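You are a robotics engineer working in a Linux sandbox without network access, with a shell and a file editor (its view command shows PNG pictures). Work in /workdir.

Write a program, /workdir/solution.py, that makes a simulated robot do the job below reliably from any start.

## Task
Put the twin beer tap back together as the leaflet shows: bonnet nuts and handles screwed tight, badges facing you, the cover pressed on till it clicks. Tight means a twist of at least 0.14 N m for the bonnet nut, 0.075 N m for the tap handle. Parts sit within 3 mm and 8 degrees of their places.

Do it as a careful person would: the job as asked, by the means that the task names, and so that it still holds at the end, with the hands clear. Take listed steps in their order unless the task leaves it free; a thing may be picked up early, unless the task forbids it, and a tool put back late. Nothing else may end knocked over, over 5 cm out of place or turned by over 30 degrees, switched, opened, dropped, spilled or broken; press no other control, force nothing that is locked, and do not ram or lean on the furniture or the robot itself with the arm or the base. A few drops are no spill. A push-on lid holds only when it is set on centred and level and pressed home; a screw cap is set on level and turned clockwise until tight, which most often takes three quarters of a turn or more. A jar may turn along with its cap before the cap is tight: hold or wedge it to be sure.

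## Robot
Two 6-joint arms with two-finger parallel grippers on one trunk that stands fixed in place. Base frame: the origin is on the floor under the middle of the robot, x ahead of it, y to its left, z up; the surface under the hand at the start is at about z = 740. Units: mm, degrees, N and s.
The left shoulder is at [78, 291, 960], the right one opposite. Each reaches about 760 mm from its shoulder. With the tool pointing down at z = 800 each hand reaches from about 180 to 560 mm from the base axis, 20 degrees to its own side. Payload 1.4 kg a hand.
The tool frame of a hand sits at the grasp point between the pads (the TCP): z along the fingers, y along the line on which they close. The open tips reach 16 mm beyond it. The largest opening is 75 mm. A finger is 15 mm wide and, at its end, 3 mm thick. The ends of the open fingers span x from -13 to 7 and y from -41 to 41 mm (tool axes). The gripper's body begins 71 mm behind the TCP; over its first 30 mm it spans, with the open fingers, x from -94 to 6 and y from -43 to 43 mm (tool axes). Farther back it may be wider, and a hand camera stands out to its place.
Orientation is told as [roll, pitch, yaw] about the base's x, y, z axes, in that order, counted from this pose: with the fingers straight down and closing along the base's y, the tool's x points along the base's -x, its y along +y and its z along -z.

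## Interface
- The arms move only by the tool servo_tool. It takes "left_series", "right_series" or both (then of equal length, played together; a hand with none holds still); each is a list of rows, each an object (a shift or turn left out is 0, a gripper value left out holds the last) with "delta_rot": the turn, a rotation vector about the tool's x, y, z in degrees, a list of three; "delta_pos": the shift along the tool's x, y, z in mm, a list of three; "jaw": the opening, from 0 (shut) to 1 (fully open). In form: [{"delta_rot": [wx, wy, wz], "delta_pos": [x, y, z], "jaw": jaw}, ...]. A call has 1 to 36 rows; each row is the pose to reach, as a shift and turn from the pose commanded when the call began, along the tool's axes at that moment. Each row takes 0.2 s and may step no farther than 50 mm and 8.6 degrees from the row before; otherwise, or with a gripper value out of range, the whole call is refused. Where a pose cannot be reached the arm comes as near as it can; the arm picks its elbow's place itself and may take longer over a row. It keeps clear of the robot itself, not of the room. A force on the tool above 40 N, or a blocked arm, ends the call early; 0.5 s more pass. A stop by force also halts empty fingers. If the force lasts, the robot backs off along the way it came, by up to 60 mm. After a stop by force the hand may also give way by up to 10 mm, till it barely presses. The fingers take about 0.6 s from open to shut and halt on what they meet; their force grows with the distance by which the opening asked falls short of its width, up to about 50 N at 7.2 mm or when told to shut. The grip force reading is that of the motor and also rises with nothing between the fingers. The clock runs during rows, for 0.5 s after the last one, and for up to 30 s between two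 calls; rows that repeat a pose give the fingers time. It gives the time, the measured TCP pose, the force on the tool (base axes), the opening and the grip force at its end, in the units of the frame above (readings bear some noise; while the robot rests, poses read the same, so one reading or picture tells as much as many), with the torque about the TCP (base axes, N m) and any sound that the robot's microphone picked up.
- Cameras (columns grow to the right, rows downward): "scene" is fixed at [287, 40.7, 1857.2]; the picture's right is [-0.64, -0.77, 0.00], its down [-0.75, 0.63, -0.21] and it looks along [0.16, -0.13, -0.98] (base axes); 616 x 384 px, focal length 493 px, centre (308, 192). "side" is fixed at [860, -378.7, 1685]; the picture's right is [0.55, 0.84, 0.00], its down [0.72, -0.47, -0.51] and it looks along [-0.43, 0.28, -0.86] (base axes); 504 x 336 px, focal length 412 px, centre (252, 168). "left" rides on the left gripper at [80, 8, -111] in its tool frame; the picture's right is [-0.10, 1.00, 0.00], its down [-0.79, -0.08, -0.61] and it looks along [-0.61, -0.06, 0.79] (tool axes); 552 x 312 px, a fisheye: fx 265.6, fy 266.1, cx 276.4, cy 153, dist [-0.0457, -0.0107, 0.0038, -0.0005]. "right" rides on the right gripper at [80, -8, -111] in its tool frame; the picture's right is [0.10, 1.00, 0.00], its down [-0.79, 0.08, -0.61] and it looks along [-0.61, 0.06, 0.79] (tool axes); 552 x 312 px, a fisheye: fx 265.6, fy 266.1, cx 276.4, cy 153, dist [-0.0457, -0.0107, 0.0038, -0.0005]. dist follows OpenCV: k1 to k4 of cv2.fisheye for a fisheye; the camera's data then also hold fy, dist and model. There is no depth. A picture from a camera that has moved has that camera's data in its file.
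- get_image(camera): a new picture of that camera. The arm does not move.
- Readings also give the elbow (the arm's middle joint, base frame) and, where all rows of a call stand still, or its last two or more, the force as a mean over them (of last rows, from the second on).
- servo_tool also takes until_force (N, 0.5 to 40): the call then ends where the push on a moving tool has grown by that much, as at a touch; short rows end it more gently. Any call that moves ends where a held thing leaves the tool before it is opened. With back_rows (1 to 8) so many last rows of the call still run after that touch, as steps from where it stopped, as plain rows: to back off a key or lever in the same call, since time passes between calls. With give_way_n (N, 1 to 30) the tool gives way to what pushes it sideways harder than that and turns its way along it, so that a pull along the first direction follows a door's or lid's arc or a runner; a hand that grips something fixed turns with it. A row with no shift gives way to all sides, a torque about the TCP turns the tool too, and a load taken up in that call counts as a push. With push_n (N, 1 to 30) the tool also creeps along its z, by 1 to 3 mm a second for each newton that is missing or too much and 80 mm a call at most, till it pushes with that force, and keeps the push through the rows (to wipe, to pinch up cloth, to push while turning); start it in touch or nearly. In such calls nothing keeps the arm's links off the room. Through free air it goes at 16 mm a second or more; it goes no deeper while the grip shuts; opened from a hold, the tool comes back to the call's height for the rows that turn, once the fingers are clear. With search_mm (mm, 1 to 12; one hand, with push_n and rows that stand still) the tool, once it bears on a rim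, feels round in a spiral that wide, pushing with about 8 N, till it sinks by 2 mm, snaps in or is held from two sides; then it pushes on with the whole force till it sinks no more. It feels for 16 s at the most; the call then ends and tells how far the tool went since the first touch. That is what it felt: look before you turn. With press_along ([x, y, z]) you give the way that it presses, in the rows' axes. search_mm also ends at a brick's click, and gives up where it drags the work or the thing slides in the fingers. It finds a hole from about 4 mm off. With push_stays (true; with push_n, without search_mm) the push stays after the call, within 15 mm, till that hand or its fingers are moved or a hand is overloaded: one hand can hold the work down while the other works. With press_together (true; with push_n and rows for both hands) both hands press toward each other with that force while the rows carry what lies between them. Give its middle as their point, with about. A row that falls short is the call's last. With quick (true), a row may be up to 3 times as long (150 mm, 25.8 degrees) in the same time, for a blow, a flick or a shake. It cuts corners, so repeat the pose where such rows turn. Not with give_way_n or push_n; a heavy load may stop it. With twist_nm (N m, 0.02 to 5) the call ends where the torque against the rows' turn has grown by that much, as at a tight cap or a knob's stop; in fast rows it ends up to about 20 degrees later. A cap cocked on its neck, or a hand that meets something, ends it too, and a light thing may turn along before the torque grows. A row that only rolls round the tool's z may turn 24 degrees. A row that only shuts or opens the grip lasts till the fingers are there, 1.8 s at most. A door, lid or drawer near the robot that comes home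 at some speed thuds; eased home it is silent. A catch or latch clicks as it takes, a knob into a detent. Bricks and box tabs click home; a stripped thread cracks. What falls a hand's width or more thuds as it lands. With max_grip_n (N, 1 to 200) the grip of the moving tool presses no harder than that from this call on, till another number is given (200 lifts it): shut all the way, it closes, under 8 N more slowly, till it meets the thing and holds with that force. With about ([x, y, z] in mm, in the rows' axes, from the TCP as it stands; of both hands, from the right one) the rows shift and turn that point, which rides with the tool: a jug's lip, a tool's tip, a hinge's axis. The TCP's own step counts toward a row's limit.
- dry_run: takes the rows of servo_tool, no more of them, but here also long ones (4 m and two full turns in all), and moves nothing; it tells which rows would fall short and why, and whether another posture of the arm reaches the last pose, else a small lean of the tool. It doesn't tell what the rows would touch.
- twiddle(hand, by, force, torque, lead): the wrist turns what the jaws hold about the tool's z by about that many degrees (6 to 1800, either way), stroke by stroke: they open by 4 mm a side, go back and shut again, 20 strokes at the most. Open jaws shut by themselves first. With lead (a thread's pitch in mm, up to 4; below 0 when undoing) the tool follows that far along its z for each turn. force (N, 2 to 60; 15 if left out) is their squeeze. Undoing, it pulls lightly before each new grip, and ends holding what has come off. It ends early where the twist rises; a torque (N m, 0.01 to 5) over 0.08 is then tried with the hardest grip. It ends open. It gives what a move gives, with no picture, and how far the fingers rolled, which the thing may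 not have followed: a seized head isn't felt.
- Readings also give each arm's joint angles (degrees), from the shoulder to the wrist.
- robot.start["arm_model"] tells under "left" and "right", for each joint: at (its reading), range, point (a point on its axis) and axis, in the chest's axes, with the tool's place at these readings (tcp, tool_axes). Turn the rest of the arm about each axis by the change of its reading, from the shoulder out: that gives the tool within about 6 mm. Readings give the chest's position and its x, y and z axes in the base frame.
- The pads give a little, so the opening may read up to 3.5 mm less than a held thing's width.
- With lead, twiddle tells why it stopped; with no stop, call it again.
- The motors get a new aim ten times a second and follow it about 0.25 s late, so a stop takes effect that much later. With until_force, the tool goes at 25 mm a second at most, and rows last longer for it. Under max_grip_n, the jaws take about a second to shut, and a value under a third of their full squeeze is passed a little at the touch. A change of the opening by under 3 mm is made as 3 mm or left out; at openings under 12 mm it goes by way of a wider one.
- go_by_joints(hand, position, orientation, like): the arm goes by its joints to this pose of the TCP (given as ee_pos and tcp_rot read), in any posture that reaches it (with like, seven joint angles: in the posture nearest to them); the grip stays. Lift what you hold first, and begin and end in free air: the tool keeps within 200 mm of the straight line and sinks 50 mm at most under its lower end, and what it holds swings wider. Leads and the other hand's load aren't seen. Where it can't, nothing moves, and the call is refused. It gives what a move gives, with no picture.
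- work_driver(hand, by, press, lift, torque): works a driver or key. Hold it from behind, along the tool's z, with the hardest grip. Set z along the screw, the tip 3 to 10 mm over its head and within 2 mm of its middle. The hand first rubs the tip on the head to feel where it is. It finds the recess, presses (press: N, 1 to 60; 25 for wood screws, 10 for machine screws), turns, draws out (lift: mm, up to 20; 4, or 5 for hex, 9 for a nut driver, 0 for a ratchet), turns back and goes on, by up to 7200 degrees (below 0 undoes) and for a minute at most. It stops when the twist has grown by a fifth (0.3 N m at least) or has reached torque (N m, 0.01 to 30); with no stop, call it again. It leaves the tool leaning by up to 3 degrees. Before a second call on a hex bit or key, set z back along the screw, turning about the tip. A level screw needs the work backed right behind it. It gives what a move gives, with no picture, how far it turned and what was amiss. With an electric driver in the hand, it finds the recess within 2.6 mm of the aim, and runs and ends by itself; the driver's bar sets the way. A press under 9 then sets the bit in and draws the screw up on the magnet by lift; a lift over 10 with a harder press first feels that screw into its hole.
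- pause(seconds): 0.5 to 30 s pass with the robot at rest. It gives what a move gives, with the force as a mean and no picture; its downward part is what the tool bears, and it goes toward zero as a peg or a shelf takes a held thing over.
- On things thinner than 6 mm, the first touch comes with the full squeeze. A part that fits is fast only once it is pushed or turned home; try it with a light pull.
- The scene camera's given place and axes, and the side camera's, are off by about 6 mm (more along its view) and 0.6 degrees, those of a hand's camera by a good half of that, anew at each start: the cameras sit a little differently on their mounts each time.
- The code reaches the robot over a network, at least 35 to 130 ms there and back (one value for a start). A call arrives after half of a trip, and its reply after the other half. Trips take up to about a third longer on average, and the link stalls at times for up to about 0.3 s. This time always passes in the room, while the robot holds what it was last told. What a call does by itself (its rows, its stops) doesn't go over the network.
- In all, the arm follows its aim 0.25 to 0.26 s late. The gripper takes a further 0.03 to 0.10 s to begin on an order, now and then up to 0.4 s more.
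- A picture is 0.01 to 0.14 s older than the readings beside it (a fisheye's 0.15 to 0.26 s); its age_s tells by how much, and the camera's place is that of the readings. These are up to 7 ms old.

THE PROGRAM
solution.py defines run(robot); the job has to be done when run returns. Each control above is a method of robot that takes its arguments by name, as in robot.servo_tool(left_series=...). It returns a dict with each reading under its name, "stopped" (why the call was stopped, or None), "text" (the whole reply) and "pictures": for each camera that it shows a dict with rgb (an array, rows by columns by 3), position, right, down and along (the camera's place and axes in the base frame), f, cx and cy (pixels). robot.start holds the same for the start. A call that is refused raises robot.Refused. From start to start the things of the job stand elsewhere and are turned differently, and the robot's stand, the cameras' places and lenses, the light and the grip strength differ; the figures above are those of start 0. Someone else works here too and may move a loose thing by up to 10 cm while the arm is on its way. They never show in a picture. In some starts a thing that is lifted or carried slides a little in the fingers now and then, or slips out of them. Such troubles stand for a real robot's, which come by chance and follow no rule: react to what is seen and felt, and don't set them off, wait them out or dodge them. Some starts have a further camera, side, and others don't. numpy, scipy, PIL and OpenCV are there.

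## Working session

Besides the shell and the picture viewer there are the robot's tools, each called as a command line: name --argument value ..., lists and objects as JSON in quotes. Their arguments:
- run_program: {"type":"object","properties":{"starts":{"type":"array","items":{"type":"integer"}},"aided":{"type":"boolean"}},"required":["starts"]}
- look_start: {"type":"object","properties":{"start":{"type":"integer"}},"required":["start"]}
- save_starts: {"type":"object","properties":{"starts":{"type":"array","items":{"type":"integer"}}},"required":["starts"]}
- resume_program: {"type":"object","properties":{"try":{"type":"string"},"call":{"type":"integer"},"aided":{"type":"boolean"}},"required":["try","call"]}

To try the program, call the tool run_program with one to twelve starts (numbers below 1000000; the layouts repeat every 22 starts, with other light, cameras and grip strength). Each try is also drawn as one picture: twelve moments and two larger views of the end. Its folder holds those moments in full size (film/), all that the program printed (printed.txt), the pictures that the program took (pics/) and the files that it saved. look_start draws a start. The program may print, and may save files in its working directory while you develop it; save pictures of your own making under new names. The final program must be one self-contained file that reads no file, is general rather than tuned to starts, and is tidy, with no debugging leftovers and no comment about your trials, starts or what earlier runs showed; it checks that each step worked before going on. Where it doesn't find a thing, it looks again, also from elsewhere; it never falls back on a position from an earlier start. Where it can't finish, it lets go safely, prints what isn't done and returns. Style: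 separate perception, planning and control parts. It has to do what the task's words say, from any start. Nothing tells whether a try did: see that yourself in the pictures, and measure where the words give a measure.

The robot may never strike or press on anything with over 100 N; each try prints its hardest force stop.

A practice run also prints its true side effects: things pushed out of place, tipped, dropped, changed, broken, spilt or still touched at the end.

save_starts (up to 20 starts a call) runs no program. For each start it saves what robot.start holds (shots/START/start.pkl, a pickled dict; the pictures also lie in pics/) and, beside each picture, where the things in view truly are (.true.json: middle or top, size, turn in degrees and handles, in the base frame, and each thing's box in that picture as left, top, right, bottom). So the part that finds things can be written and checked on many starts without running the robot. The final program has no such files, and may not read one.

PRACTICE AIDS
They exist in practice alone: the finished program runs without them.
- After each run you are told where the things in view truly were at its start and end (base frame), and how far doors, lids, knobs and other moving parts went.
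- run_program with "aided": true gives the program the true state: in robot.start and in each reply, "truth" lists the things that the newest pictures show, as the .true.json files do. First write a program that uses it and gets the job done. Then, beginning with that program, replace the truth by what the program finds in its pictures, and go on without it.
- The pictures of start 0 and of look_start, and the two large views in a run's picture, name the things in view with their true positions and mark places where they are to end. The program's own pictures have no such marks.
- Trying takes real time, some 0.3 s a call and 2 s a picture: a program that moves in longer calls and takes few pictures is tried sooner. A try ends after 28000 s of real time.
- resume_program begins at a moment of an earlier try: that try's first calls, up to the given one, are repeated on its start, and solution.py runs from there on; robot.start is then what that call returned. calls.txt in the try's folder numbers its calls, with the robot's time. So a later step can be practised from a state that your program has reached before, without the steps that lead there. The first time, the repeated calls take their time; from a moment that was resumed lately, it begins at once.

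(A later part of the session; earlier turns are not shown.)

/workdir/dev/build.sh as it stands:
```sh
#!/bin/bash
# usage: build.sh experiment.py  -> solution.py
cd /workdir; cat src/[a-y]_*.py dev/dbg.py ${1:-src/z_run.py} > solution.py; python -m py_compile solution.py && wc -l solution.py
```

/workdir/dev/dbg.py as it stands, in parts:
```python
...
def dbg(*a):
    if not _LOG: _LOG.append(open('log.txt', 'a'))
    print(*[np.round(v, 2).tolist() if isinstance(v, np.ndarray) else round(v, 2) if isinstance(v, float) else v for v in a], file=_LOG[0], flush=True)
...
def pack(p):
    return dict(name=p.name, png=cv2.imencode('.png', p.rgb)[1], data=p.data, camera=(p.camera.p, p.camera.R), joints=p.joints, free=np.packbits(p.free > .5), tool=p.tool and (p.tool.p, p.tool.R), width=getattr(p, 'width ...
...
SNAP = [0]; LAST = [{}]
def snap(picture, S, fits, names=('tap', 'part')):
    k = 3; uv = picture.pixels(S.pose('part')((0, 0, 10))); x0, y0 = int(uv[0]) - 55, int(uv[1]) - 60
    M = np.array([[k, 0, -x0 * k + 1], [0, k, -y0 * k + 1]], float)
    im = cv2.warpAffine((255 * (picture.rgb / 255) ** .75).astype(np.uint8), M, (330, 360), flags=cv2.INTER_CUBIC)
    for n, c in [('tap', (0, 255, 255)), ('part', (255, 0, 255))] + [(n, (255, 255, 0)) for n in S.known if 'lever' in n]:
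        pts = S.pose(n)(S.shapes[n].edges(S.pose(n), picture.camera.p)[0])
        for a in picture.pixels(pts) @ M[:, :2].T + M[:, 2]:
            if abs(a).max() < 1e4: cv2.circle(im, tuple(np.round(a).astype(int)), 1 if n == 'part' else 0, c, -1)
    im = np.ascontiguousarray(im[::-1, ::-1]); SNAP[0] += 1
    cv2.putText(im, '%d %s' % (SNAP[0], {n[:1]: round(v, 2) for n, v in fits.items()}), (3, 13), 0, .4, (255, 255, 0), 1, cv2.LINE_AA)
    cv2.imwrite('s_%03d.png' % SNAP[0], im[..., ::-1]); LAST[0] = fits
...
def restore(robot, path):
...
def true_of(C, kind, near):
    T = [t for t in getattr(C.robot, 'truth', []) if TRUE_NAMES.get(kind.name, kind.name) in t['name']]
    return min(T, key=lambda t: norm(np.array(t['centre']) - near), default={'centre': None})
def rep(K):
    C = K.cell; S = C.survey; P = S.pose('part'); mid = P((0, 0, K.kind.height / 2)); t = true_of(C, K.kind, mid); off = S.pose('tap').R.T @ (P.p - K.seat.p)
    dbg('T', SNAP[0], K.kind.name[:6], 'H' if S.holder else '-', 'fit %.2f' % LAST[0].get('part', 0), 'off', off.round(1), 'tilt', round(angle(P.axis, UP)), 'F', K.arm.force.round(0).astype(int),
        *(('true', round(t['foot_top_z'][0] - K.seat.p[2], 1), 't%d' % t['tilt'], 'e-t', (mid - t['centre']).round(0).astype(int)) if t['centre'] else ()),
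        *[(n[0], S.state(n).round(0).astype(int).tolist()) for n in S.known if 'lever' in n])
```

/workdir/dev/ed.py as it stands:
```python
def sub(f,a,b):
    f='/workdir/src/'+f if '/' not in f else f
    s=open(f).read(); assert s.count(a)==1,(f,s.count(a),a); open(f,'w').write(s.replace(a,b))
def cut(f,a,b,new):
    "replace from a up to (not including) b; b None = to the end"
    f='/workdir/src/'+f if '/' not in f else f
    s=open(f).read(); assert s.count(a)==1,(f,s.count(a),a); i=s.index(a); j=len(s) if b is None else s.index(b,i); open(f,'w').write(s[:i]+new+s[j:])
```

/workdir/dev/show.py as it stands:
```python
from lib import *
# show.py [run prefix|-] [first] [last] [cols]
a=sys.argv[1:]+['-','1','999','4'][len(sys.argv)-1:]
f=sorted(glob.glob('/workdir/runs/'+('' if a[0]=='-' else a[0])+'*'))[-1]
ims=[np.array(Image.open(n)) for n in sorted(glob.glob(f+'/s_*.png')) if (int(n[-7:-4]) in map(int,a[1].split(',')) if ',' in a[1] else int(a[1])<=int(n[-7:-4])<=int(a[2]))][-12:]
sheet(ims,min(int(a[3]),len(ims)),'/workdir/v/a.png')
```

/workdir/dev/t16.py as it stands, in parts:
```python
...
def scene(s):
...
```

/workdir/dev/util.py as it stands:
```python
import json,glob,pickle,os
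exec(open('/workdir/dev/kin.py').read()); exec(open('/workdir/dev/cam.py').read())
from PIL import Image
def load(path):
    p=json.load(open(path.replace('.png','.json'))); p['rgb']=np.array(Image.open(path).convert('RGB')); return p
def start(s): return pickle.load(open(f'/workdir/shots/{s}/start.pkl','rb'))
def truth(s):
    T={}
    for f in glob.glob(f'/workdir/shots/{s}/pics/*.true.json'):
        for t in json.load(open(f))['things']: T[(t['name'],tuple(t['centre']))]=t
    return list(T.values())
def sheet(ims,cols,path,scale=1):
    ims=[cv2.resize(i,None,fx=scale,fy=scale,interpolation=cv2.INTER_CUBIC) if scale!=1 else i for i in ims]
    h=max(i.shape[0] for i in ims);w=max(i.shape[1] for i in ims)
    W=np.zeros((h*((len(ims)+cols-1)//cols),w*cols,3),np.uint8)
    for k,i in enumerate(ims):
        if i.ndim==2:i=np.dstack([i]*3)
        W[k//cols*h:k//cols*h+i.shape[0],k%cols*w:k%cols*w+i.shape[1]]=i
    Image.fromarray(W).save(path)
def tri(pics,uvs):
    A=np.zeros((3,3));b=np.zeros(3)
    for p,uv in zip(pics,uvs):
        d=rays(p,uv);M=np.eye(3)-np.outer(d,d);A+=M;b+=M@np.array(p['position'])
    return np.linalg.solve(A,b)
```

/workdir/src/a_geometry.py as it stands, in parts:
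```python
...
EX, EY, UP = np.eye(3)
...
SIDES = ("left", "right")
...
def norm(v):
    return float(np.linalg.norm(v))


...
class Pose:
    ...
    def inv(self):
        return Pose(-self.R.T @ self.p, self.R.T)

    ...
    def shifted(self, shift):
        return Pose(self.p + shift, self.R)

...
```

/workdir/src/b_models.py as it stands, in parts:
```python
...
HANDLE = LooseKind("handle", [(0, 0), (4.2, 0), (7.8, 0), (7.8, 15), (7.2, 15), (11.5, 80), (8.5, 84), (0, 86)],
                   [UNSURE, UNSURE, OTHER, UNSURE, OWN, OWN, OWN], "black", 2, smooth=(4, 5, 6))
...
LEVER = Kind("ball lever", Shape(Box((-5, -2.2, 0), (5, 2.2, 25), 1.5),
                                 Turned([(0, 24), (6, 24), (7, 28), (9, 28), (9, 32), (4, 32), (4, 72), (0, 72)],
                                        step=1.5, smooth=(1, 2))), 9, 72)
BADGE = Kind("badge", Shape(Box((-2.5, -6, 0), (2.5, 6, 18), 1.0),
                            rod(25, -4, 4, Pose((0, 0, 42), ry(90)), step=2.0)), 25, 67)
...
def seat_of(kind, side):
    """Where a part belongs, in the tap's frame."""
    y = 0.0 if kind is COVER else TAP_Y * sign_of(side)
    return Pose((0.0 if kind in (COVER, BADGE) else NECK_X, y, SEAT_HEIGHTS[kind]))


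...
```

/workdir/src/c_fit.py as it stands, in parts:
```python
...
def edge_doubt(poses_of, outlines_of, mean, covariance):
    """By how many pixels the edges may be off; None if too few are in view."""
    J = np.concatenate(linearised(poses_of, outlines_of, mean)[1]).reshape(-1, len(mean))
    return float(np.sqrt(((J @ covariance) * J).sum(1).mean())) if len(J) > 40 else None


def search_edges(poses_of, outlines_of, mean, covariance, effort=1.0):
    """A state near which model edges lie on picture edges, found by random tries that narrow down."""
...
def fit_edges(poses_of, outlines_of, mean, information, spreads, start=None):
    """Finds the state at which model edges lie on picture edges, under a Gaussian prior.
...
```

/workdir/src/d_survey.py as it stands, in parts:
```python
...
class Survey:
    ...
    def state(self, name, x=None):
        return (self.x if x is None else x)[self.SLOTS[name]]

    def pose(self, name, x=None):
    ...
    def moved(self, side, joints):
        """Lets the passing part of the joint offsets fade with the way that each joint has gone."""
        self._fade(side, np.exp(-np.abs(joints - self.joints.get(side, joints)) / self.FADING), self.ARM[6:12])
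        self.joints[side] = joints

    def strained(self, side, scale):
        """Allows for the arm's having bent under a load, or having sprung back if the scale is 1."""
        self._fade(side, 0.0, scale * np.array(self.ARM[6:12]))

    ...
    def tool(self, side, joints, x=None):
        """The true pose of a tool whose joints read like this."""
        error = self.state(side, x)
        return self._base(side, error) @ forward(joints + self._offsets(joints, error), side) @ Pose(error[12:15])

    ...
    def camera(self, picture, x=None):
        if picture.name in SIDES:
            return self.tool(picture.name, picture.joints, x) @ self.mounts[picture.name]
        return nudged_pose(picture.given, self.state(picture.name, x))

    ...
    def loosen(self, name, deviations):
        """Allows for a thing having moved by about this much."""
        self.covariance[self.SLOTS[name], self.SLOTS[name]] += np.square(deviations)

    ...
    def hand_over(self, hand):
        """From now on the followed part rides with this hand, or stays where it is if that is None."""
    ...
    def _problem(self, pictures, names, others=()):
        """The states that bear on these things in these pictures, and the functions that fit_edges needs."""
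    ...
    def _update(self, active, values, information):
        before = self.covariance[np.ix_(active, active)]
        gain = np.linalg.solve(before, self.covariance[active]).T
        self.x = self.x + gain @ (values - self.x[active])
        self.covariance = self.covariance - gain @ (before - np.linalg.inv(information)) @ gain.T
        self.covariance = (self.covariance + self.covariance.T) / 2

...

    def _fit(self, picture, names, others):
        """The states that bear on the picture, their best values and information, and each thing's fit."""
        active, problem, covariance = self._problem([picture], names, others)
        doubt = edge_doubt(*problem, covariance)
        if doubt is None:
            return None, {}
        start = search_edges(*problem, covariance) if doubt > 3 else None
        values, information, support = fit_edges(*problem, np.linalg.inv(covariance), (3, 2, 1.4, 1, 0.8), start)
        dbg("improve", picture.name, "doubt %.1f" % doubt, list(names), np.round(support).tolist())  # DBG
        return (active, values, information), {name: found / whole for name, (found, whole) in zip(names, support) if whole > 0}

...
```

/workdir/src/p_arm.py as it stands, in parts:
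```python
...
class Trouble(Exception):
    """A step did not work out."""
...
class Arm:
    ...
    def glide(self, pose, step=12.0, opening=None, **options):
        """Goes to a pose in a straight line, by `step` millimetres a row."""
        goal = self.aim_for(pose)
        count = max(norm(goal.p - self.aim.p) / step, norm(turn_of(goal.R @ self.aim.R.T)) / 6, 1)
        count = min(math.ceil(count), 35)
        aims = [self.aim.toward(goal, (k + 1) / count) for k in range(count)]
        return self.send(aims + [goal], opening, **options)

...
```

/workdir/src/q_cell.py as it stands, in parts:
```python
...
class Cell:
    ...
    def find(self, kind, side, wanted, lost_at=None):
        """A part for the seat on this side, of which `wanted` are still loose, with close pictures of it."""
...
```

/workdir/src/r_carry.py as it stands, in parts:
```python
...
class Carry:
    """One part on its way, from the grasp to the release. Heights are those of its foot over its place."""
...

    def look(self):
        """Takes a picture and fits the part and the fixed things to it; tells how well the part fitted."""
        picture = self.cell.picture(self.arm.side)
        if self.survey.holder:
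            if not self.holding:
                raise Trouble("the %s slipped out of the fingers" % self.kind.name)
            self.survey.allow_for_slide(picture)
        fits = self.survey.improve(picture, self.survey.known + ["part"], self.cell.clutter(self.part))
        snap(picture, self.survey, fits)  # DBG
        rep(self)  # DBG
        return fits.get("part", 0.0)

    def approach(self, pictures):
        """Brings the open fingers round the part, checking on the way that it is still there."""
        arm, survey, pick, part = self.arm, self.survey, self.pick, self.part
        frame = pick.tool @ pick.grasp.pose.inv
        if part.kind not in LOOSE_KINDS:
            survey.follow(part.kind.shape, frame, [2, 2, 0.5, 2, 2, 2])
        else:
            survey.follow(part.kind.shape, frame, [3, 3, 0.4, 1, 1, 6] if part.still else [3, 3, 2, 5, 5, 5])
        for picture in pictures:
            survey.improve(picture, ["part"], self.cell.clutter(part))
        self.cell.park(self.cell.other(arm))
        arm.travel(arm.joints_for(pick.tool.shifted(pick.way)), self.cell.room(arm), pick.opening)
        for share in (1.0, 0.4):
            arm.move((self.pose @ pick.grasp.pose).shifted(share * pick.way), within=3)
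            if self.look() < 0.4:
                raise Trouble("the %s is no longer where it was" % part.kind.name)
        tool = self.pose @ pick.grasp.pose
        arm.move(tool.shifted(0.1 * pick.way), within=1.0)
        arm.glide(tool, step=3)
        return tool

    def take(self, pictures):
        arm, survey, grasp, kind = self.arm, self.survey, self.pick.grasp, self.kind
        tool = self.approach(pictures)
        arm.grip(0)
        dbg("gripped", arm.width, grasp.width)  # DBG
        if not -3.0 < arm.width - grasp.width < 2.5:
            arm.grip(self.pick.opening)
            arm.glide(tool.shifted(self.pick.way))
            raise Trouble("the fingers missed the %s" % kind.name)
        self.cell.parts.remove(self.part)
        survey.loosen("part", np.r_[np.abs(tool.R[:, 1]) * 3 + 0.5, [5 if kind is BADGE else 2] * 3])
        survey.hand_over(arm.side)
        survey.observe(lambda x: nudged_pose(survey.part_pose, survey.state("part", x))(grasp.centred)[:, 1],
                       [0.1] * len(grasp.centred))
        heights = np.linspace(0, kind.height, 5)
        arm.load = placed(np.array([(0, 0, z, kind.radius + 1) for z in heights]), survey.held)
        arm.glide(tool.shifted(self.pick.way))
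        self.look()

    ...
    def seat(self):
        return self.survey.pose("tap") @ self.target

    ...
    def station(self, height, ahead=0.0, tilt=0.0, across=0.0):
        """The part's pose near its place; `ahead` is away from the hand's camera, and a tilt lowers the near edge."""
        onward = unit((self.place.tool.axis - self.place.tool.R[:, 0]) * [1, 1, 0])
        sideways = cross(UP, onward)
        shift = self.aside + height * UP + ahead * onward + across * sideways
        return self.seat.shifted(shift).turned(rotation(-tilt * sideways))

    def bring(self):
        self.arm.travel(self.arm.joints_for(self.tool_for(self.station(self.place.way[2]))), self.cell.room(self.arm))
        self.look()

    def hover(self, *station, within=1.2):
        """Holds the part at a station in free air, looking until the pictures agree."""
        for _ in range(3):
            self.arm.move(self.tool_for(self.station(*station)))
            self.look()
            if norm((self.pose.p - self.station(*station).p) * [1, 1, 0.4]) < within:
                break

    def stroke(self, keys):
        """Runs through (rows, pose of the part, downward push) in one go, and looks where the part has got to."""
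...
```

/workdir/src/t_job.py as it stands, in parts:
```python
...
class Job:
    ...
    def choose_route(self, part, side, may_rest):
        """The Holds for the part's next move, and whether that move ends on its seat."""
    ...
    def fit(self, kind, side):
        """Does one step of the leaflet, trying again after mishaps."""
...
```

```bash
cd /workdir/dev && python show.py 047_start9 96,97,99,101,119,120,123,124,130,131,133,135 0 4; grep -n -B8 -A3 "^T 119\|^T 130\|^T 96 " ../runs/047_start9/log.txt | cut -c1-230
```

```text
869-  send l 3 to [355.0, 343.5, 767.0] err [-5.7, 6.5, 5.4] [1.4, 0.8, 0.4] F [-1.6, -0.4, 1.9] T [0.02, 0.12, -0.01] w 29.7 0.0  
870-  send l 2 to [355.0, 343.6, 767.0] err [-5.7, 6.6, 5.4] [1.4, 0.8, 0.5] F [-0.9, -0.7, 0.5] T [0.01, 0.05, 0.02] w 16.4 58.7 {'max_grip_n': 200} 
871-gripped 16.4 16
872-  send l 5 to [356.4, 343.0, 810.5] err [-5.4, 5.4, 3.5] [1.6, 0.3, 0.3] F [0.0, 1.1, -1.5] T [0.01, -0.03, -0.01] w 16.4 57.7  
873-improve left doubt 3.0 ['part'] [[111.0, 155.0]]
874-improve left doubt 6.7 ['part'] [[111.0, 152.0]]
875-slide? 0.71 0.73
876-improve left doubt 2.7 ['tap', 'left board', 'right board', 'left lever', 'right lever', 'part'] [[0.0, 0.0], [38.0, 55.0], [0.0, 0.0], [0.0, 0.0], [0.0, 0.0], [119.0, 175.0]]
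877:T 96 handle H fit 0.68 off [-143.4, 266.3, -73.5] tilt 98 F [0, 1, -2] true -101.0 t95 e-t [1, 2, 1] ('l', [-2, 2]) ('r', [-1, 0])
878-  send l 32 to [497.9, 70.7, 917.4] err [-3.1, 4.5, -3.9] [1.1, 0.9, 0.4] F [-1.1, 0.9, 2.2] T [0.02, 0.12, -0.03] w 16.4 57.8  
879-improve left doubt 0.6 ['part'] [[105.0, 176.0]]
880-improve left doubt 6.1 ['part'] [[106.0, 172.0]]
--
1045-  send l 3 to [280.3, -25.9, 761.8] err [-2.4, 5.6, -0.5] [1.0, 0.6, 0.4] F [-2.7, 3.3, 0.6] T [-0.02, 0.05, -0.02] w 30.4 0.1  
1046-  send l 2 to [280.6, -26.3, 761.6] err [-2.1, 5.2, -0.7] [1.1, 0.5, 0.3] F [-2.2, 4.1, 1.6] T [0.0, 0.06, -0.03] w 16.1 58.5 {'max_grip_n': 200} 
1047-gripped 16.1 16
1048-  send l 5 to [279.6, -26.1, 805.0] err [-2.9, 4.9, -2.6] [1.3, 0.6, 0.2] F [1.4, -0.6, -2.9] T [0.01, 0.06, -0.05] w 16.1 58.1  
1049-improve left doubt 3.1 ['part'] [[107.0, 172.0]]
1050-improve left doubt 6.9 ['part'] [[94.0, 130.0]]
1051-slide? 0.62 0.73
1052-improve left doubt 3.1 ['tap', 'left board', 'right board', 'left lever', 'right lever', 'part'] [[251.0, 386.0], [30.0, 59.0], [1.0, 3.0], [0.0, 0.0], [0.0, 0.0], [94.0, 130.0]]
1053:T 119 handle H fit 0.73 off [-237.6, -76.1, -83.5] tilt 71 F [1, -1, -3] true -104.0 t88 e-t [2, 5, 17] ('l', [-3, 2]) ('r', [-1, 0])
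1054-  send l 15 to [501.7, 66.1, 923.4] err [-3.2, 4.8, -0.1] [1.4, 1.1, 0.5] F [-0.2, -1.2, 1.1] T [0.02, 0.04, 0.01] w 16.1 58.1  
1055-improve left doubt 0.7 ['part'] [[92.0, 140.0]]
1056-improve left doubt 5.8 ['part'] [[106.0, 157.0]]
--
1167-  send r 3 to [346.3, -228.2, 761.1] err [2.2, -1.3, 0.3] [0.1, 0.2, 0.8] F [-0.4, -0.5, 1.2] T [0.0, 0.0, 0.01] w 30.1 0.1  
1168-  send r 2 to [346.3, -228.3, 761.1] err [2.2, -1.4, 0.3] [0.2, 0.3, 0.8] F [-0.2, -1.0, 1.1] T [0.03, -0.04, -0.02] w 16.4 57.7 {'max_grip_n': 200} 
1169-gripped 16.4 16
1170-  send r 5 to [345.0, -228.4, 802.5] err [1.2, -1.4, -2.9] [0.1, 0.4, 0.8] F [0.2, 0.1, -2.1] T [0.0, 0.03, 0.03] w 16.4 57.4  
1171-improve right doubt 2.3 ['part'] [[103.0, 177.0]]
1172-improve right doubt 6.5 ['part'] [[97.0, 136.0]]
1173-slide? 0.58 0.71
1174-improve right doubt 3.8 ['tap', 'left board', 'right board', 'left lever', 'right lever', 'part'] [[19.0, 32.0], [45.0, 75.0], [45.0, 54.0], [0.0, 0.0], [0.0, 0.0], [98.0, 137.0]]
1175:T 130 handle H fit 0.71 off [-176.7, -295.9, -88.9] tilt 76 F [0, 0, -2] true -102.0 t88 e-t [3, 3, 10] ('l', [2, 2]) ('r', [-1, 0])
1176-  send r 15 to [499.9, 57.4, 920.7] err [-0.8, -0.7, -1.5] [-0.2, 0.6, 0.3] F [0.4, 0.9, 1.6] T [-0.04, 0.05, -0.04] w 16.4 57.9  
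1177-improve right doubt 0.7 ['part'] [[99.0, 161.0]]
1178-improve right doubt 5.7 ['part'] [[105.0, 167.0]]
```

View /workdir/v/a.png

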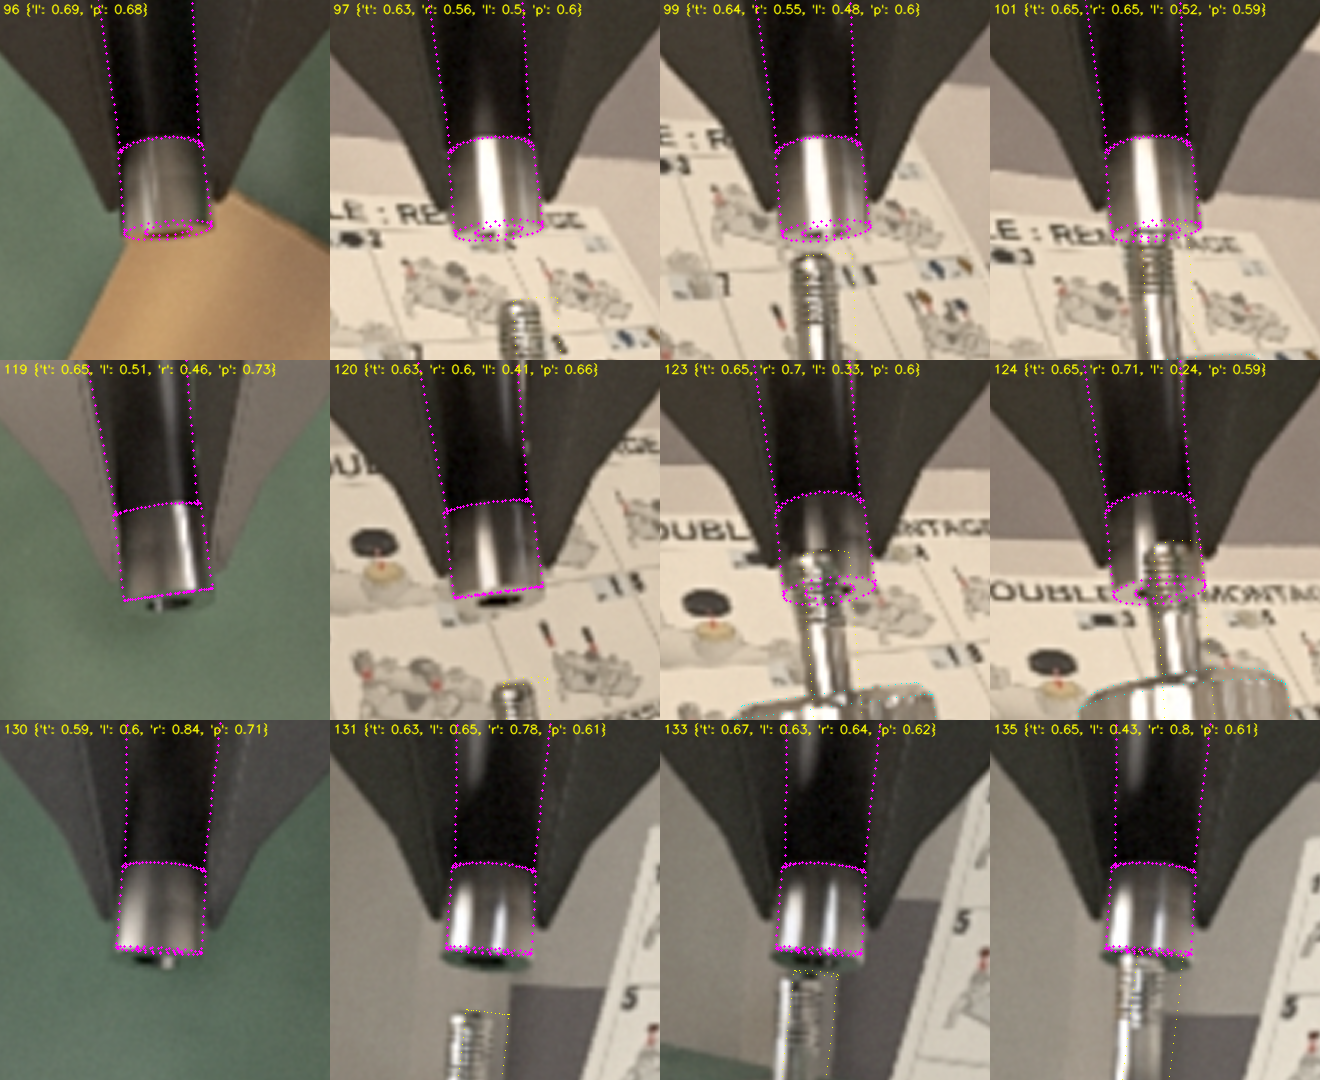

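```bash
cd /workdir && grep CHECKPOINT runs/047_start9/log.txt; grep -c . runs/047_start9/log.txt; python - <<'E'
import json,glob
t=json.load(open(glob.glob('shots/9/pics/*scene.true.json')[0]))
for x in (t if isinstance(t,list) else t['things'])[:30]: print(json.dumps(x)[:330])
E
cat dev/x3.py dev/lib.py dev/ed.py; sed -n 30,70p src/d_survey.py
```

```text
CHECKPOINT 13 call 40 real 39 cpu 14
CHECKPOINT 12 call 78 real 75 cpu 19
CHECKPOINT 11 call 105 real 101 cpu 24
CHECKPOINT 10 call 131 real 124 cpu 29
CHECKPOINT 9 call 162 real 156 cpu 35
CHECKPOINT 8 call 190 real 187 cpu 41
CHECKPOINT 7 call 222 real 226 cpu 49
CHECKPOINT 6 call 251 real 258 cpu 55
CHECKPOINT 5 call 350 real 395 cpu 71
CHECKPOINT 4 call 439 real 499 cpu 84
1545
{"name": "seat ring", "centre": [361.0, 114.0, 756.0], "size": [18.0, 18.0, 12.0], "yaw": -138.0, "tilt": 0, "foot_top_z": [750.0, 762.0], "box": [246, 193, 255, 203]}
{"name": "ball lever", "centre": [456.0, 220.0, 788.0], "size": [18.0, 18.0, 72.0], "yaw": -85.0, "tilt": 0, "foot_top_z": [752.0, 824.0], "box": [261, 125, 269, 140]}
{"name": "friction ring", "centre": [472.0, 282.0, 754.0], "size": [21.0, 21.0, 9.0], "yaw": 9.0, "tilt": 0, "foot_top_z": [750.0, 759.0], "box": [255, 115, 264, 124]}
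{"name": "beer badge", "centre": [462.0, 146.0, 783.0], "size": [50.0, 8.0, 67.0], "yaw": -85.0, "tilt": 0, "foot_top_z": [750.0, 817.0], "box": [276, 147, 292, 169]}
{"name": "seat ring", "centre": [391.0, -152.0, 746.0], "size": [18.0, 18.0, 12.0], "yaw": 114.0, "tilt": 0, "foot_top_z": [740.0, 752.0], "box": [321, 292, 330, 303]}
{"name": "ball lever", "centre": [537.0, -275.0, 788.0], "size": [18.0, 18.0, 72.0], "yaw": -90.0, "tilt": 0, "foot_top_z": [752.0, 824.0], "box": [419, 303, 431, 315]}
{"name": "friction ring", "centre": [653.0, -230.0, 744.0], "size": [21.0, 21.0, 9.0], "yaw": 69.0, "tilt": 0, "foot_top_z": [740.0, 749.0], "box": [448, 261, 459, 272]}
{"name": "water badge", "centre": [537.0, -200.0, 783.0], "size": [50.0, 8.0, 67.0], "yaw": -90.0, "tilt": 0, "foot_top_z": [750.0, 817.0], "box": [394, 264, 412, 288]}
{"name": "bonnet nut", "centre": [544.0, 221.0, 757.0], "size": [34.0, 34.0, 35.0], "yaw": 155.0, "tilt": 0, "foot_top_z": [740.0, 775.0], "box": [292, 115, 307, 135]}
{"name": "tap handle", "centre": [332.0, 355.0, 755.0], "size": [24.0, 24.0, 86.0], "yaw": 43.0, "tilt": 95, "foot_top_z": [735.0, 774.0], "box": [173, 114, 210, 128]}
{"name": "bonnet nut", "centre": [653.0, -327.0, 757.0], "size": [34.0, 34.0, 35.0], "yaw": 28.0, "tilt": 0, "foot_top_z": [740.0, 775.0], "box": [474, 296, 496, 317]}
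{"name": "tap handle", "centre": [369.0, -221.0, 751.0], "size": [24.0, 24.0, 86.0], "yaw": -159.0, "tilt": 87, "foot_top_z": [736.0, 765.0], "box": [317, 313, 350, 354]}
{"name": "manifold cover", "centre": [385.0, 41.0, 747.0], "size": [44.0, 44.0, 14.0], "yaw": -131.0, "tilt": 0, "foot_top_z": [740.0, 754.0], "box": [266, 211, 287, 232]}
{"name": "parts board", "centre": [416.0, 217.0, 759.0], "size": [230.0, 150.0, 38.0], "yaw": -85.0, "tilt": 0, "foot_top_z": [740.0, 778.0], "box": [197, 102, 307, 209]}
{"name": "parts board", "centre": [497.0, -275.0, 759.0], "size": [230.0, 150.0, 38.0], "yaw": -90.0, "tilt": 0, "foot_top_z": [740.0, 778.0], "box": [341, 258, 470, 384]}
def run(robot):
    C=restore(robot,'044_start3/cp_r.pkl');S=C.survey;K=unpack_carry(C);a=K.arm
    def rep2(tag):
        C.picture('scene');C.picture('left');t=true_of(C,K.kind,K.seat(20).p);l=true_of(C,LEVER,K.seat(0).p);dbg('T',tag,'F',a.force,'T',a.torque,'w',a.width,'true',t['centre'],t.get('yaw'),t.get('tilt'),'lever',l['centre'],l.get('yaw'))
    lean,yaw,z=20,-30,4.5
    def tool(t,z): 
        c=K.seat(z).p;return (Pose(c+UP*70,leaning(yaw,lean))@Pose(-DEEP_PINCH)).turned(rz(t),c)
    def arc(u,v,z,step=7): return [a.aim_for(tool(t,z)) for t in np.linspace(u,v,max(2,math.ceil(abs(u-v)/step)+1))]
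    a.move(tool(-20,z+45));a.move(tool(-20,z));rep2('open');a.grip(0,30);rep2('shut')
    for t in range(-20,40,6):
        a.send(arc(t,t+6,z,3));rep2(t+6)
    a.send(arc(40,-40,z));rep2('tight');a.grip(36);rep2('open');a.glide(tool(-40,z+50));a.load=np.zeros((0,4))
    S.mount(HANDLE.shape,seat_of(HANDLE,'left'))
    K=fetch(C,BADGE,'left');a=K.arm;rep(K,'above')
    checkpoint(C,'s',pack_carry(K))
    K.drag_in(12.2);K.look();rep(K,'drag')
    for r in(6,0,-4):
        K.work_down(r);K.look();rep(K,r)
    K.release();K.look();rep(K,'released')
    checkpoint(C,'t',pack_carry(K))
import os
os.environ['OMP_NUM_THREADS']='1';os.environ['OPENBLAS_NUM_THREADS']='1'
import json,glob,pickle,time,sys
from PIL import Image
VERB=[1]
def dbg(*a):
    if VERB[0]:print(*a)
for _f in sorted(glob.glob('/workdir/src/[a-y]_*.py')): exec(compile(open(_f).read(),_f,'exec'))
np.set_printoptions(suppress=True,linewidth=200,precision=2)
_u=open('/workdir/dev/util.py').read();exec(_u[_u.index('def load'):_u.index('def tri')])
def zoom(pic,uv=None,box=None,k=3,col=(255,0,255),gamma=1):
    im=pic.rgb if gamma==1 else (255*(pic.rgb/255)**gamma).astype(np.uint8)
    x0,y0,x1,y1=[int(v) for v in box] if box is not None else (0,0,im.shape[1],im.shape[0])
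    M=np.array([[k,0,-x0*k+(k-1)/2],[0,k,-y0*k+(k-1)/2]],float)
    im=cv2.warpAffine(im,M,(int((x1-x0)*k),int((y1-y0)*k)),flags=cv2.INTER_CUBIC)
    if uv is not None:
        for U,c in (uv if isinstance(uv,list) else [(uv,col)]):
            for a in U@M[:,:2].T+M[:,2]:
                if abs(a).max()<1e4: cv2.circle(im,tuple(np.round(a).astype(int)),1 if k>=3 else 0,c,-1)
    return im
def label(im,t): cv2.putText(im,str(t),(3,13),0,.45,(255,255,0),1,cv2.LINE_AA);return im

def reading(o,s):
    r=o[s+'_tcp_rot'];return Pose(o[s+'_ee_pos'],rz(r[2])@ry(r[1])@rx(r[0])@TOOL_DOWN)
def runpics(folder,s):
    d=start(s);gm={k:reading(d,k).inv@Picture(k,d['pictures'][k]).given for k in SIDES};out=[]
    for f in sorted(glob.glob(folder+'/pics/*.png')):
        n=f[:-4].split('_')[-1];p=Picture(n,load(f));p.no=int(os.path.basename(f).split('_')[0])
        if n in SIDES: p.joints=inverse(p.given@gm[n].inv,n)
        out.append(p)
    return out,gm
def blank(p,w=75):
    for s in (1,-1): p.cover(p.tool([c for l in FINGER_LEVELS for c in finger_corners(l,w,s)]),3)
    p.cover(p.tool(grid(np.linspace(-94, 8, 5), np.linspace(-60, 60, 9), -62)), 3)
exec(open('/workdir/dev/dbg.py').read().replace('def dbg(','def dbg_('))
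def data(pat): return pickle.load(open(sorted(glob.glob('/workdir/runs/%s/d.pkl'%pat))[-1],'rb'))
SETS={13:'020',14:'020',15:'021',0:'021',1:'021',6:'021',18:'021',4:'021'}
def dataset(s):
    D=data('%s_start%d'%(SETS[s],s));S=unpack_survey(D['survey'])
    B=[t for t in D['truth'] if t['name']=='parts board'];a=[];b=[]
    for t in B:
        n=min(('left board','right board'),key=lambda n:norm(S.pose(n).p[:2]-t['centre'][:2]));a.append(S.pose(n).p);b.append(np.r_[t['centre'][:2],TABLE])
    a,b=np.array(a),np.array(b);dy=heading(a[1]-a[0])-heading(b[1]-b[0]) if len(a)>1 else 0
    G=Pose(a.mean(0),rz(dy))@Pose(-b.mean(0))
    for t in D['truth']+[t for t,_,_ in D['parts']]:t['c']=G(t['centre'])
    return D,S
NAMES={'manifold cover':COVER,'seat ring':SEAT_RING,'friction ring':FRICTION_RING,'bonnet nut':NUT,'tap handle':HANDLE}
def racks(S):return [h for s in SIDES for k in(LEVER,BADGE) for h in Part(k,S.pose(s+' board')@racked(k,s)).hulls()]
def leaf(S,s):
    import ast
    l=[l for l in open(glob.glob('/workdir/runs/%s_start%d/log.txt'%(SETS[s],s))[0]) if l.startswith('leaflet')][-1]
    S.leaflet=on_table(*ast.literal_eval(l[8:l.index(']')+1]))(LEAFLET)
def sub(f,a,b):
    f='/workdir/src/'+f if '/' not in f else f
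    s=open(f).read(); assert s.count(a)==1,(f,s.count(a),a); open(f,'w').write(s.replace(a,b))
def cut(f,a,b,new):
    "replace from a up to (not including) b; b None = to the end"
    f='/workdir/src/'+f if '/' not in f else f
    s=open(f).read(); assert s.count(a)==1,(f,s.count(a),a); i=s.index(a); j=len(s) if b is None else s.index(b,i); open(f,'w').write(s[:i]+new+s[j:])
        total = 0.0
        for k, (_, weight, points) in enumerate(look):
            x, y, z = np.array(points, float).T
            world = np.stack([tries[:, :1] + c * x - s * y, tries[:, 1:2] + s * x + c * y, 0 * c + z + TABLE], -1)
            pixels = [picture.pixels(world) for picture in pictures]
            votes = sum(look_up(layer[k], uv) for layer, uv in zip(layers, pixels))
            seen = sum(look_up(picture.free, uv) for picture, uv in zip(pictures, pixels))
            total = total + weight * (votes / np.maximum(seen, 1)).mean(1)
        return np.where(allowed(tries * [1, 1, 0]), total / sum(abs(weight) for _, weight, _ in look), -1)

    places = np.array(grid(np.arange(150.0, 950, 16), np.arange(-800.0, 800, 16), 0))
    places = places[allowed(places) & (places[:, 0] > 0)]
    tries = np.concatenate([places + [0, 0, yaw] for yaw in yaws])
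    scores = np.concatenate([match(part) for part in np.array_split(tries, len(yaws))])
    random = np.random.default_rng(0)
    for spread in (8, 4, 2):
        best = tries[np.argsort(-scores)[:20]]
        tries = np.concatenate([best, best.repeat(40, 0) + random.normal(0, spread, (800, 3)) * [1, 1, 0.6]])
        scores = match(tries)
    return tries[np.argmax(scores)], float(scores.max())


def find_mount(shots, given):
    """The pose of a hand's camera in the frame of its fingers, from (picture, opening) pairs."""
    outlines = [finger_outline(width) for _, width in shots]
    shifts = np.array([(x, y, z) for x in np.arange(-10.0, 11) for y in np.arange(-8.0, 9) for z in np.arange(-12.0, 13, 2)])
    scores = 0
    for (picture, _), (points, tangents) in zip(shots, outlines):
        outline = Outline(picture, points, tangents, given.inv, masked=False)
        strength = cv2.GaussianBlur(np.minimum(outline.profiles(60, 1.0)[1], 0.06), (5, 1), 1.2)
        across = np.einsum("ni,nij->jn", outline.normals, outline.jacobian[..., :3])
        index = np.clip(-shifts @ given.R @ across + 60.5, 0, 120).astype(int)
        scores = scores + strength[np.arange(len(strength)), index].sum(1)
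    x, _, support = fit_edges(
        lambda x: [nudged_pose(given, x).inv] * len(shots),
        lambda x, poses: [Outline(shot[0], *edges, pose, masked=False)
                          for shot, edges, pose in zip(shots, outlines, poses)],
        np.zeros(6), information_of([3.5] * 3, [0.25] * 3), (2.5, 2, 1.5, 1, 0.8),
        start=np.r_[shifts[np.argmax(scores)], 0, 0, 0])
    return nudged_pose(given, x), share_of(support)
```

```bash
cd /workdir && cat dev/t19.py | cut -c1-220; grep "slide?" runs/047_start9/log.txt | awk '{d=$3-$2; if (d>0.035) print NR, $0}'
```

```text
from lib import *
P=dict(px0=-56,px1=40,pyh=110,ptop=6,zc=62,mr=22,mh=105,mch=2.5,br=20.3,bsh=94,br2=17,btop=102,qx=22,qy0=29,qy1=43,sx=8,sy=12,stop=102,slx=3,sly=7.5,cr=16.3,cx=-40,cch=1.5,ar=12.5,aend=-104,ach=3,nx=-76,nr=11.5,nb=87.5,n
def shape(P):
    g=type('g',(),P)
    pieces=[Box((g.px0,-g.pyh,0),(g.px1,g.pyh,g.ptop),6,top_only=True),
      Turned([(0,-g.mh),(g.mr-g.mch,-g.mh),(g.mr,g.mch-g.mh),(g.mr,g.mh-g.mch),(g.mr-g.mch,g.mh),(0,g.mh)],Pose((0,0,g.zc),rx(90)),5,smooth=(1,4)),
      Turned([(g.br,77),(g.br,g.bsh),(g.br2,g.bsh)]),Turned([(g.br2,g.bsh),(g.br2,g.btop),(0,g.btop)],step=2)]
    for s in(1,-1):
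        y=s*70;barrel,neck=Pose((0,y,g.zc),ry(90)),Pose((g.nx,y,0))
        pieces+=[Box((-g.qx,s*g.qy0,g.ptop),(g.qx,s*g.qy1,47)),Box((-g.sx,y-g.sy,62),(g.sx,y+g.sy,g.stop),2.5),
          Box((-g.slx,y-g.sly,g.stop-1),(g.slx,y+g.sly,g.stop),2,solid=False,top_only=True),
          Turned([(0,g.cx),(g.cr-g.cch,g.cx),(g.cr,g.cx+g.cch),(g.cr,-10),(0,-10)],barrel,4,smooth=(1,)),
          Turned([(0,g.aend),(g.ar-g.ach,g.aend),(g.ar,g.aend+g.ach),(g.ar,-10),(0,-10)],barrel,3),
          rod(g.spr,-128,-100,barrel,step=None),rod(g.spr,g.spz,48,Pose((g.spx,y,0)),step=4),
          Turned([(g.nr,62),(g.nr,g.nb),(0,g.nb)],neck,smooth=(1,)),
          Turned([(g.nr,g.nb),(g.nbr,g.nb),(g.nbr,98),(g.bore,98),(g.bore,94)],neck,2)]
    return Shape(*pieces)
pics=[]
for r in('031*','032*'):
    D,sv,parts=data(r);S=unpack_survey(sv);tap=S.pose('tap')
    for t,d in D:
        p=unpack(d);p.seen=p.camera.inv@tap;p.seen0=p.seen;p.set=r+p.name;pics.append(p)
names=list(P)
def raw(sh,eye): return [np.concatenate(x) for x in zip(*(q.edges(eye) for q in sh.pieces))]
for spread in(1.6,1.3,1.0,.8,.8,.7):
    base=shape(P);nud=[shape({**P,n:P[n]+1e-4}) for n in names]
    H=np.eye(len(names))/4;b=np.zeros(len(names));keepers=[];sup=[]
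    for p in pics:
        eye=p.seen.inv.p;pts,tan=raw(base,eye);vis=~base.body.hide(pts,eye)&(look_up(p.free,p.lens(p.seen(pts)))>.9)
        dP=[]
        for sh in nud:
            q=raw(sh,eye)[0];dP.append((q-pts)[vis]/1e-4 if q.shape==pts.shape else np.zeros((vis.sum(),3)))
        o=Outline(p,pts[vis],tan[vis],p.seen)
        if len(o.uv)<100:continue
        Jc=np.einsum('ni,nij->nj',o.normals,o.jacobian);Jp=np.einsum('ni,kni->nk',Jc[:,:3]@p.seen.R,np.array(dP))
        off,lk=o.edges_near(2.5*spread+1);step=np.zeros(6);pri=information_of([5]*3,[1]*3)
        for _ in range(6):
            sh_=lk*np.exp(-.5*((off-(Jc@step)[:,None])/spread)**2);tot=sh_.sum(1);found=tot/(tot+.15);w=found*o.weight/spread**2/3
            A=pri+Jc.T@(Jc*w[:,None]);tg=(sh_*off).sum(1)/(tot+1e-9);step=np.linalg.solve(A,Jc.T@(w*tg))
        Bm=Jc.T@(Jp*w[:,None]);H+=Jp.T@(Jp*w[:,None])-Bm.T@np.linalg.solve(A,Bm);b+=Jp.T@(w*(tg-Jc@step));keepers.append((p,step,np.linalg.solve(A,Bm)));sup.append((found@o.weight)/o.weight.sum())
    dp=1.5*np.linalg.solve(H,b)
    for p,step,G in keepers:p.seen=nudged_pose(p.seen,step-G@dp)
    for n,d in zip(names,dp):P[n]+=d
    print(spread,round(np.mean(sup),3),{n:round(float(P[n]),1) for n in names},flush=True)
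print(dict(zip(names,np.sqrt(np.diag(np.linalg.inv(H))).round(2).tolist())))
for st in sorted({p.set for p in pics}):
    d=np.array([p.seen.inv.p-p.seen0.inv.p for p in pics if p.set==st]);print(st,d.mean(0),d.std(0))
sh=shape(P);ims=[]
for p in pics[48:][[0,3,10,14][0]::7][:4]:
    uv=p.lens(p.seen((-60,50*sign_of(p.name),70)));box=np.array((uv[0]-130,uv[1]-95,uv[0]+130,uv[1]+95)).astype(int)
    ims.append(zoom(p,p.lens(p.seen(sh.edges(p.seen,np.zeros(3))[0])),box,k=3,gamma=.7,col=(0,255,255))[::-1,::-1].copy())
sheet(ims,2,'/workdir/v/a.png')
17 slide? 0.51 0.57
59 slide? 0.58 0.62
76 slide? 0.62 0.73
78 slide? 0.58 0.65
79 slide? 0.6 0.66
80 slide? 0.53 0.65
82 slide? 0.58 0.71
84 slide? 0.63 0.68
94 slide? 0.64 0.68
97 slide? 0.62 0.66
100 slide? 0.62 0.66
104 slide? 0.51 0.58
108 slide? 0.5 0.61
```

```bash
cd /workdir/dev && grep -h gripped ../runs/04[67]*/log.txt | sort | uniq -c | sort -k4 -n | head -40; python - <<'E'
from ed import *
cut('d_survey.py','    def _fit(self, picture, names, others):',None,'''    def _fit(self, picture, names, others=()):
        """The states that bear on the picture, their best values and information, and each thing's support."""
        active, problem, covariance = self._problem([picture], names, others)
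        doubt = edge_doubt(*problem, covariance)
        if doubt is None:
            return None, {}
        start = search_edges(*problem, covariance) if doubt > 3 else None
        values, information, support = fit_edges(*problem, np.linalg.inv(covariance), (3, 2, 1.4, 1, 0.8), start)
        dbg("improve", picture.name, "doubt %.1f" % doubt, list(names), np.round(support).tolist())  # DBG
        return (active, values, information), dict(zip(names, support))

    def improve(self, picture, names=("tap",), others=()):
        """Fits these things to a picture, in which the solids `others` may hide them; gives each one's fit."""
        if picture.name in SIDES:
            self.moved(picture.name, picture.joints)
        estimate, support = self._fit(picture, names, others)
        fits = {name: found / whole for name, (found, whole) in support.items() if whole > 0}
        good = [name for name in names if fits.get(name, 1) >= 0.4]
        if len(good) < len(names):
            return {**fits, **(self.improve(picture, good, others) if good else {})}
        if estimate:
            self._update(*estimate)
            self.place(picture)
        return fits

    def check_hold(self, picture, fresh):
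        """Fits the held part to a picture, and gives the fit.

        Every picture shows it alike, so one counts only if the grip is fresh or the part has clearly slid.
        """
        kept = self.covariance.copy()
        firm, support = self._fit(picture, ["part"])
        self.loosen("part", self.SLIDE)
        loose, loose_support = self._fit(picture, ["part"])
        (found, whole), (found_loose, whole_loose) = (s.get("part", (0.0, 0.0)) for s in (support, loose_support))
        dbg("slide?", found, whole, found_loose, whole_loose, loose and loose[1][-7:-1] - self.state("part"))  # DBG
        if found_loose > 1.1 * found + 3 and found_loose > 0.4 * whole_loose:
            dbg("SLID")  # DBG
            self._update(*loose)
            return found_loose / whole_loose
        self.covariance = kept
        if fresh and found > 0.4 * whole:
            self._update(*firm)
        return found / (whole + 1e-6)
''')
cut('r_carry.py','    def look(self):','    def approach','''    def look(self, fresh=False):
        """Takes a picture and fits the part and the fixed things to it; tells how well the part fitted."""
        survey, picture, clutter = self.survey, self.cell.picture(self.arm.side), self.cell.clutter(self.part)
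        if not survey.holder:
            fits = survey.improve(picture, survey.known + ["part"], clutter)
        elif self.holding:
            fits = {"part": survey.check_hold(picture, fresh), **survey.improve(picture, survey.known, clutter)}
        else:
            raise Trouble("the %s slipped out of the fingers" % self.kind.name)
        snap(picture, self.survey, fits, self.kind)  # DBG
        rep(self)  # DBG
        return fits.get("part", 0.0)

''')
sub('r_carry.py','''        survey.loosen("part", np.r_[np.abs(tool.R[:, 1]) * 3 + 0.5, [5 if kind is BADGE else 2] * 3])
        survey.hand_over(arm.side)
''','''        survey.hand_over(arm.side)
        survey.loosen("part", [2, 3, 2, 5, 5, 5] if kind is BADGE else [0.5, 3, 0.5, 3, 1, 3])
''')
sub('r_carry.py','[0.1] * len(grasp.centred))','[0.3] * len(grasp.centred))')
sub('r_carry.py','''        arm.glide(tool.shifted(self.pick.way))
        self.look()
''','''        arm.glide(tool.shifted(self.pick.way))
        self.look(fresh=True)
''')
sub('s_fasten.py','snap(picture, self.survey, fits)','snap(picture, self.survey, fits, self.kind)')
sub('/workdir/dev/dbg.py',"def snap(picture, S, fits, names=('tap', 'part')):\n","def snap(picture, S, fits, kind):\n    seen = picture.camera.inv @ S.pose('part'); pickle.dump(dict(no=SNAP[0] + 1, kind=kind.name, held=S.holder, seen=(seen.p, seen.R), pic=pack(picture), size=S.state('part size')[0]), open('snaps.pkl', 'ab'))\n")
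sub('/workdir/dev/dbg.py',"""        *[(n[0], S.state(n).round(0).astype(int).tolist()) for n in S.known if 'lever' in n])""","""        *[('lev', S.state(n).round(0).astype(int).tolist(), true_of(C, LEVER, S.pose(n).p).get('tilt')) for n in S.known if 'lever' in n and norm(S.pose(n).p - K.seat.p) < 70])""")
E
cat > x3.py <<'E'
def run(robot):
    J=restore(robot,'047_start9/cp_4.pkl');C=J.cell;S=C.survey
    part,pictures=C.find(HANDLE,'left',2)
    pick,place,seated=J.choose_route(part,'left',True)
    K=Carry(C,part,pick,place);K.take(pictures);K.bring();a=K.arm
    top=(0,0,LEVER.height);edge=12
    dbg('CALL',C.robot.n)
    for ahead,across in [(0,0),(1,0),(-1,0),(2,0),(-2,0),(3,0),(-3,0),(0,1),(0,-1),(0,2),(0,-2)]:
        K.aside=(S.pose('left lever')(top)-(S.pose('tap')@seat_of(LEVER,'left'))(top))*[1,1,0]
        dbg('TRY',ahead,across,K.aside)
        K.hover(edge+4,ahead,0,across,within=.7)
        K.stroke([(8,K.station(edge-6,ahead,0,across),0)])
        a.glide(a.pose.shifted(UP*(edge+4-K.height)),step=3);S.strained(a.side,1)
E
./build.sh dev/x3.py
```

```text
      2 gripped 6.3 8
      2 gripped 16.1 16
      3 gripped 16.4 16
      1 gripped 16.4 17.8
      1 gripped 16.8 17.8
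      1 gripped 19.2 20.6
      1 gripped 19.6 20.6
      1 gripped 32.5 34.0
      1 gripped 33.2 34.0
      1 gripped 42.8 43.6
      2 gripped 0.0 43.6
      3 gripped 42.7 43.6
2459 solution.py
```

resume_program --try "047_start9" --call 439 --aided true

```text
start 9: the program ran to its end; ended at 937 s after 109 calls; force stops 0; side effects: tap handle0 is still touched; picture: runs/048_start9/film.png
truly, at the start (base frame, mm): seat ring middle [361.0, 114.0, 756.0], turned -138.0 degrees; ball lever middle [456.0, 220.0, 788.0], turned -85.0 degrees; friction ring middle [472.0, 282.0, 754.0], turned 9.0 degrees; beer badge middle [462.0, 146.0, 783.0], turned -85.0 degrees; seat ring middle [391.0, -152.0, 746.0], turned 114.0 degrees; ball lever middle [537.0, -275.0, 788.0], turned -90.0 degrees; friction ring middle [653.0, -230.0, 744.0], turned 69.0 degrees; water badge middle [537.0, -200.0, 783.0], turned -90.0 degrees; bonnet nut middle [544.0, 221.0, 757.0], turned 155.0 degrees; tap handle middle [332.0, 355.0, 755.0], turned 43.0 degrees; bonnet nut middle [653.0, -327.0, 757.0], turned 28.0 degrees; tap handle middle [369.0, -221.0, 751.0], turned -159.0 degrees; manifold cover middle [385.0, 41.0, 747.0], turned -131.0 degrees; parts board middle [416.0, 217.0, 759.0], turned -85.0 degrees; parts board middle [497.0, -275.0, 759.0], turned -90.0 degrees
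truly, at the end (base frame, mm): seat ring middle [507.0, 60.0, 839.0], turned -150.0 degrees; ball lever middle [507.0, 60.0, 855.0], turned -90.0 degrees; friction ring middle [506.0, 60.0, 858.0], turned -21.0 degrees; beer badge middle [462.0, 146.0, 783.0], turned -85.0 degrees; seat ring middle [507.0, -80.0, 839.0], turned 120.0 degrees; ball lever middle [507.0, -80.0, 855.0], turned -91.0 degrees; friction ring middle [506.0, -80.0, 858.0], turned 87.0 degrees; water badge middle [537.0, -200.0, 783.0], turned -90.0 degrees; bonnet nut middle [507.0, 60.0, 849.0], turned 128.0 degrees; tap handle middle [507.0, 53.0, 936.0], turned -128.0 degrees; bonnet nut middle [507.0, -80.0, 849.0], turned 47.0 degrees; tap handle middle [369.0, -221.0, 751.0], turned -159.0 degrees; manifold cover middle [582.0, -10.0, 843.0], turned -151.0 degrees; parts board middle [416.0, 217.0, 759.0], turned -85.0 degrees; leaflet middle [800.0, -53.0, 873.0], turned -88.0 degrees; parts board middle [497.0, -275.0, 759.0], turned -90.0 degrees
```

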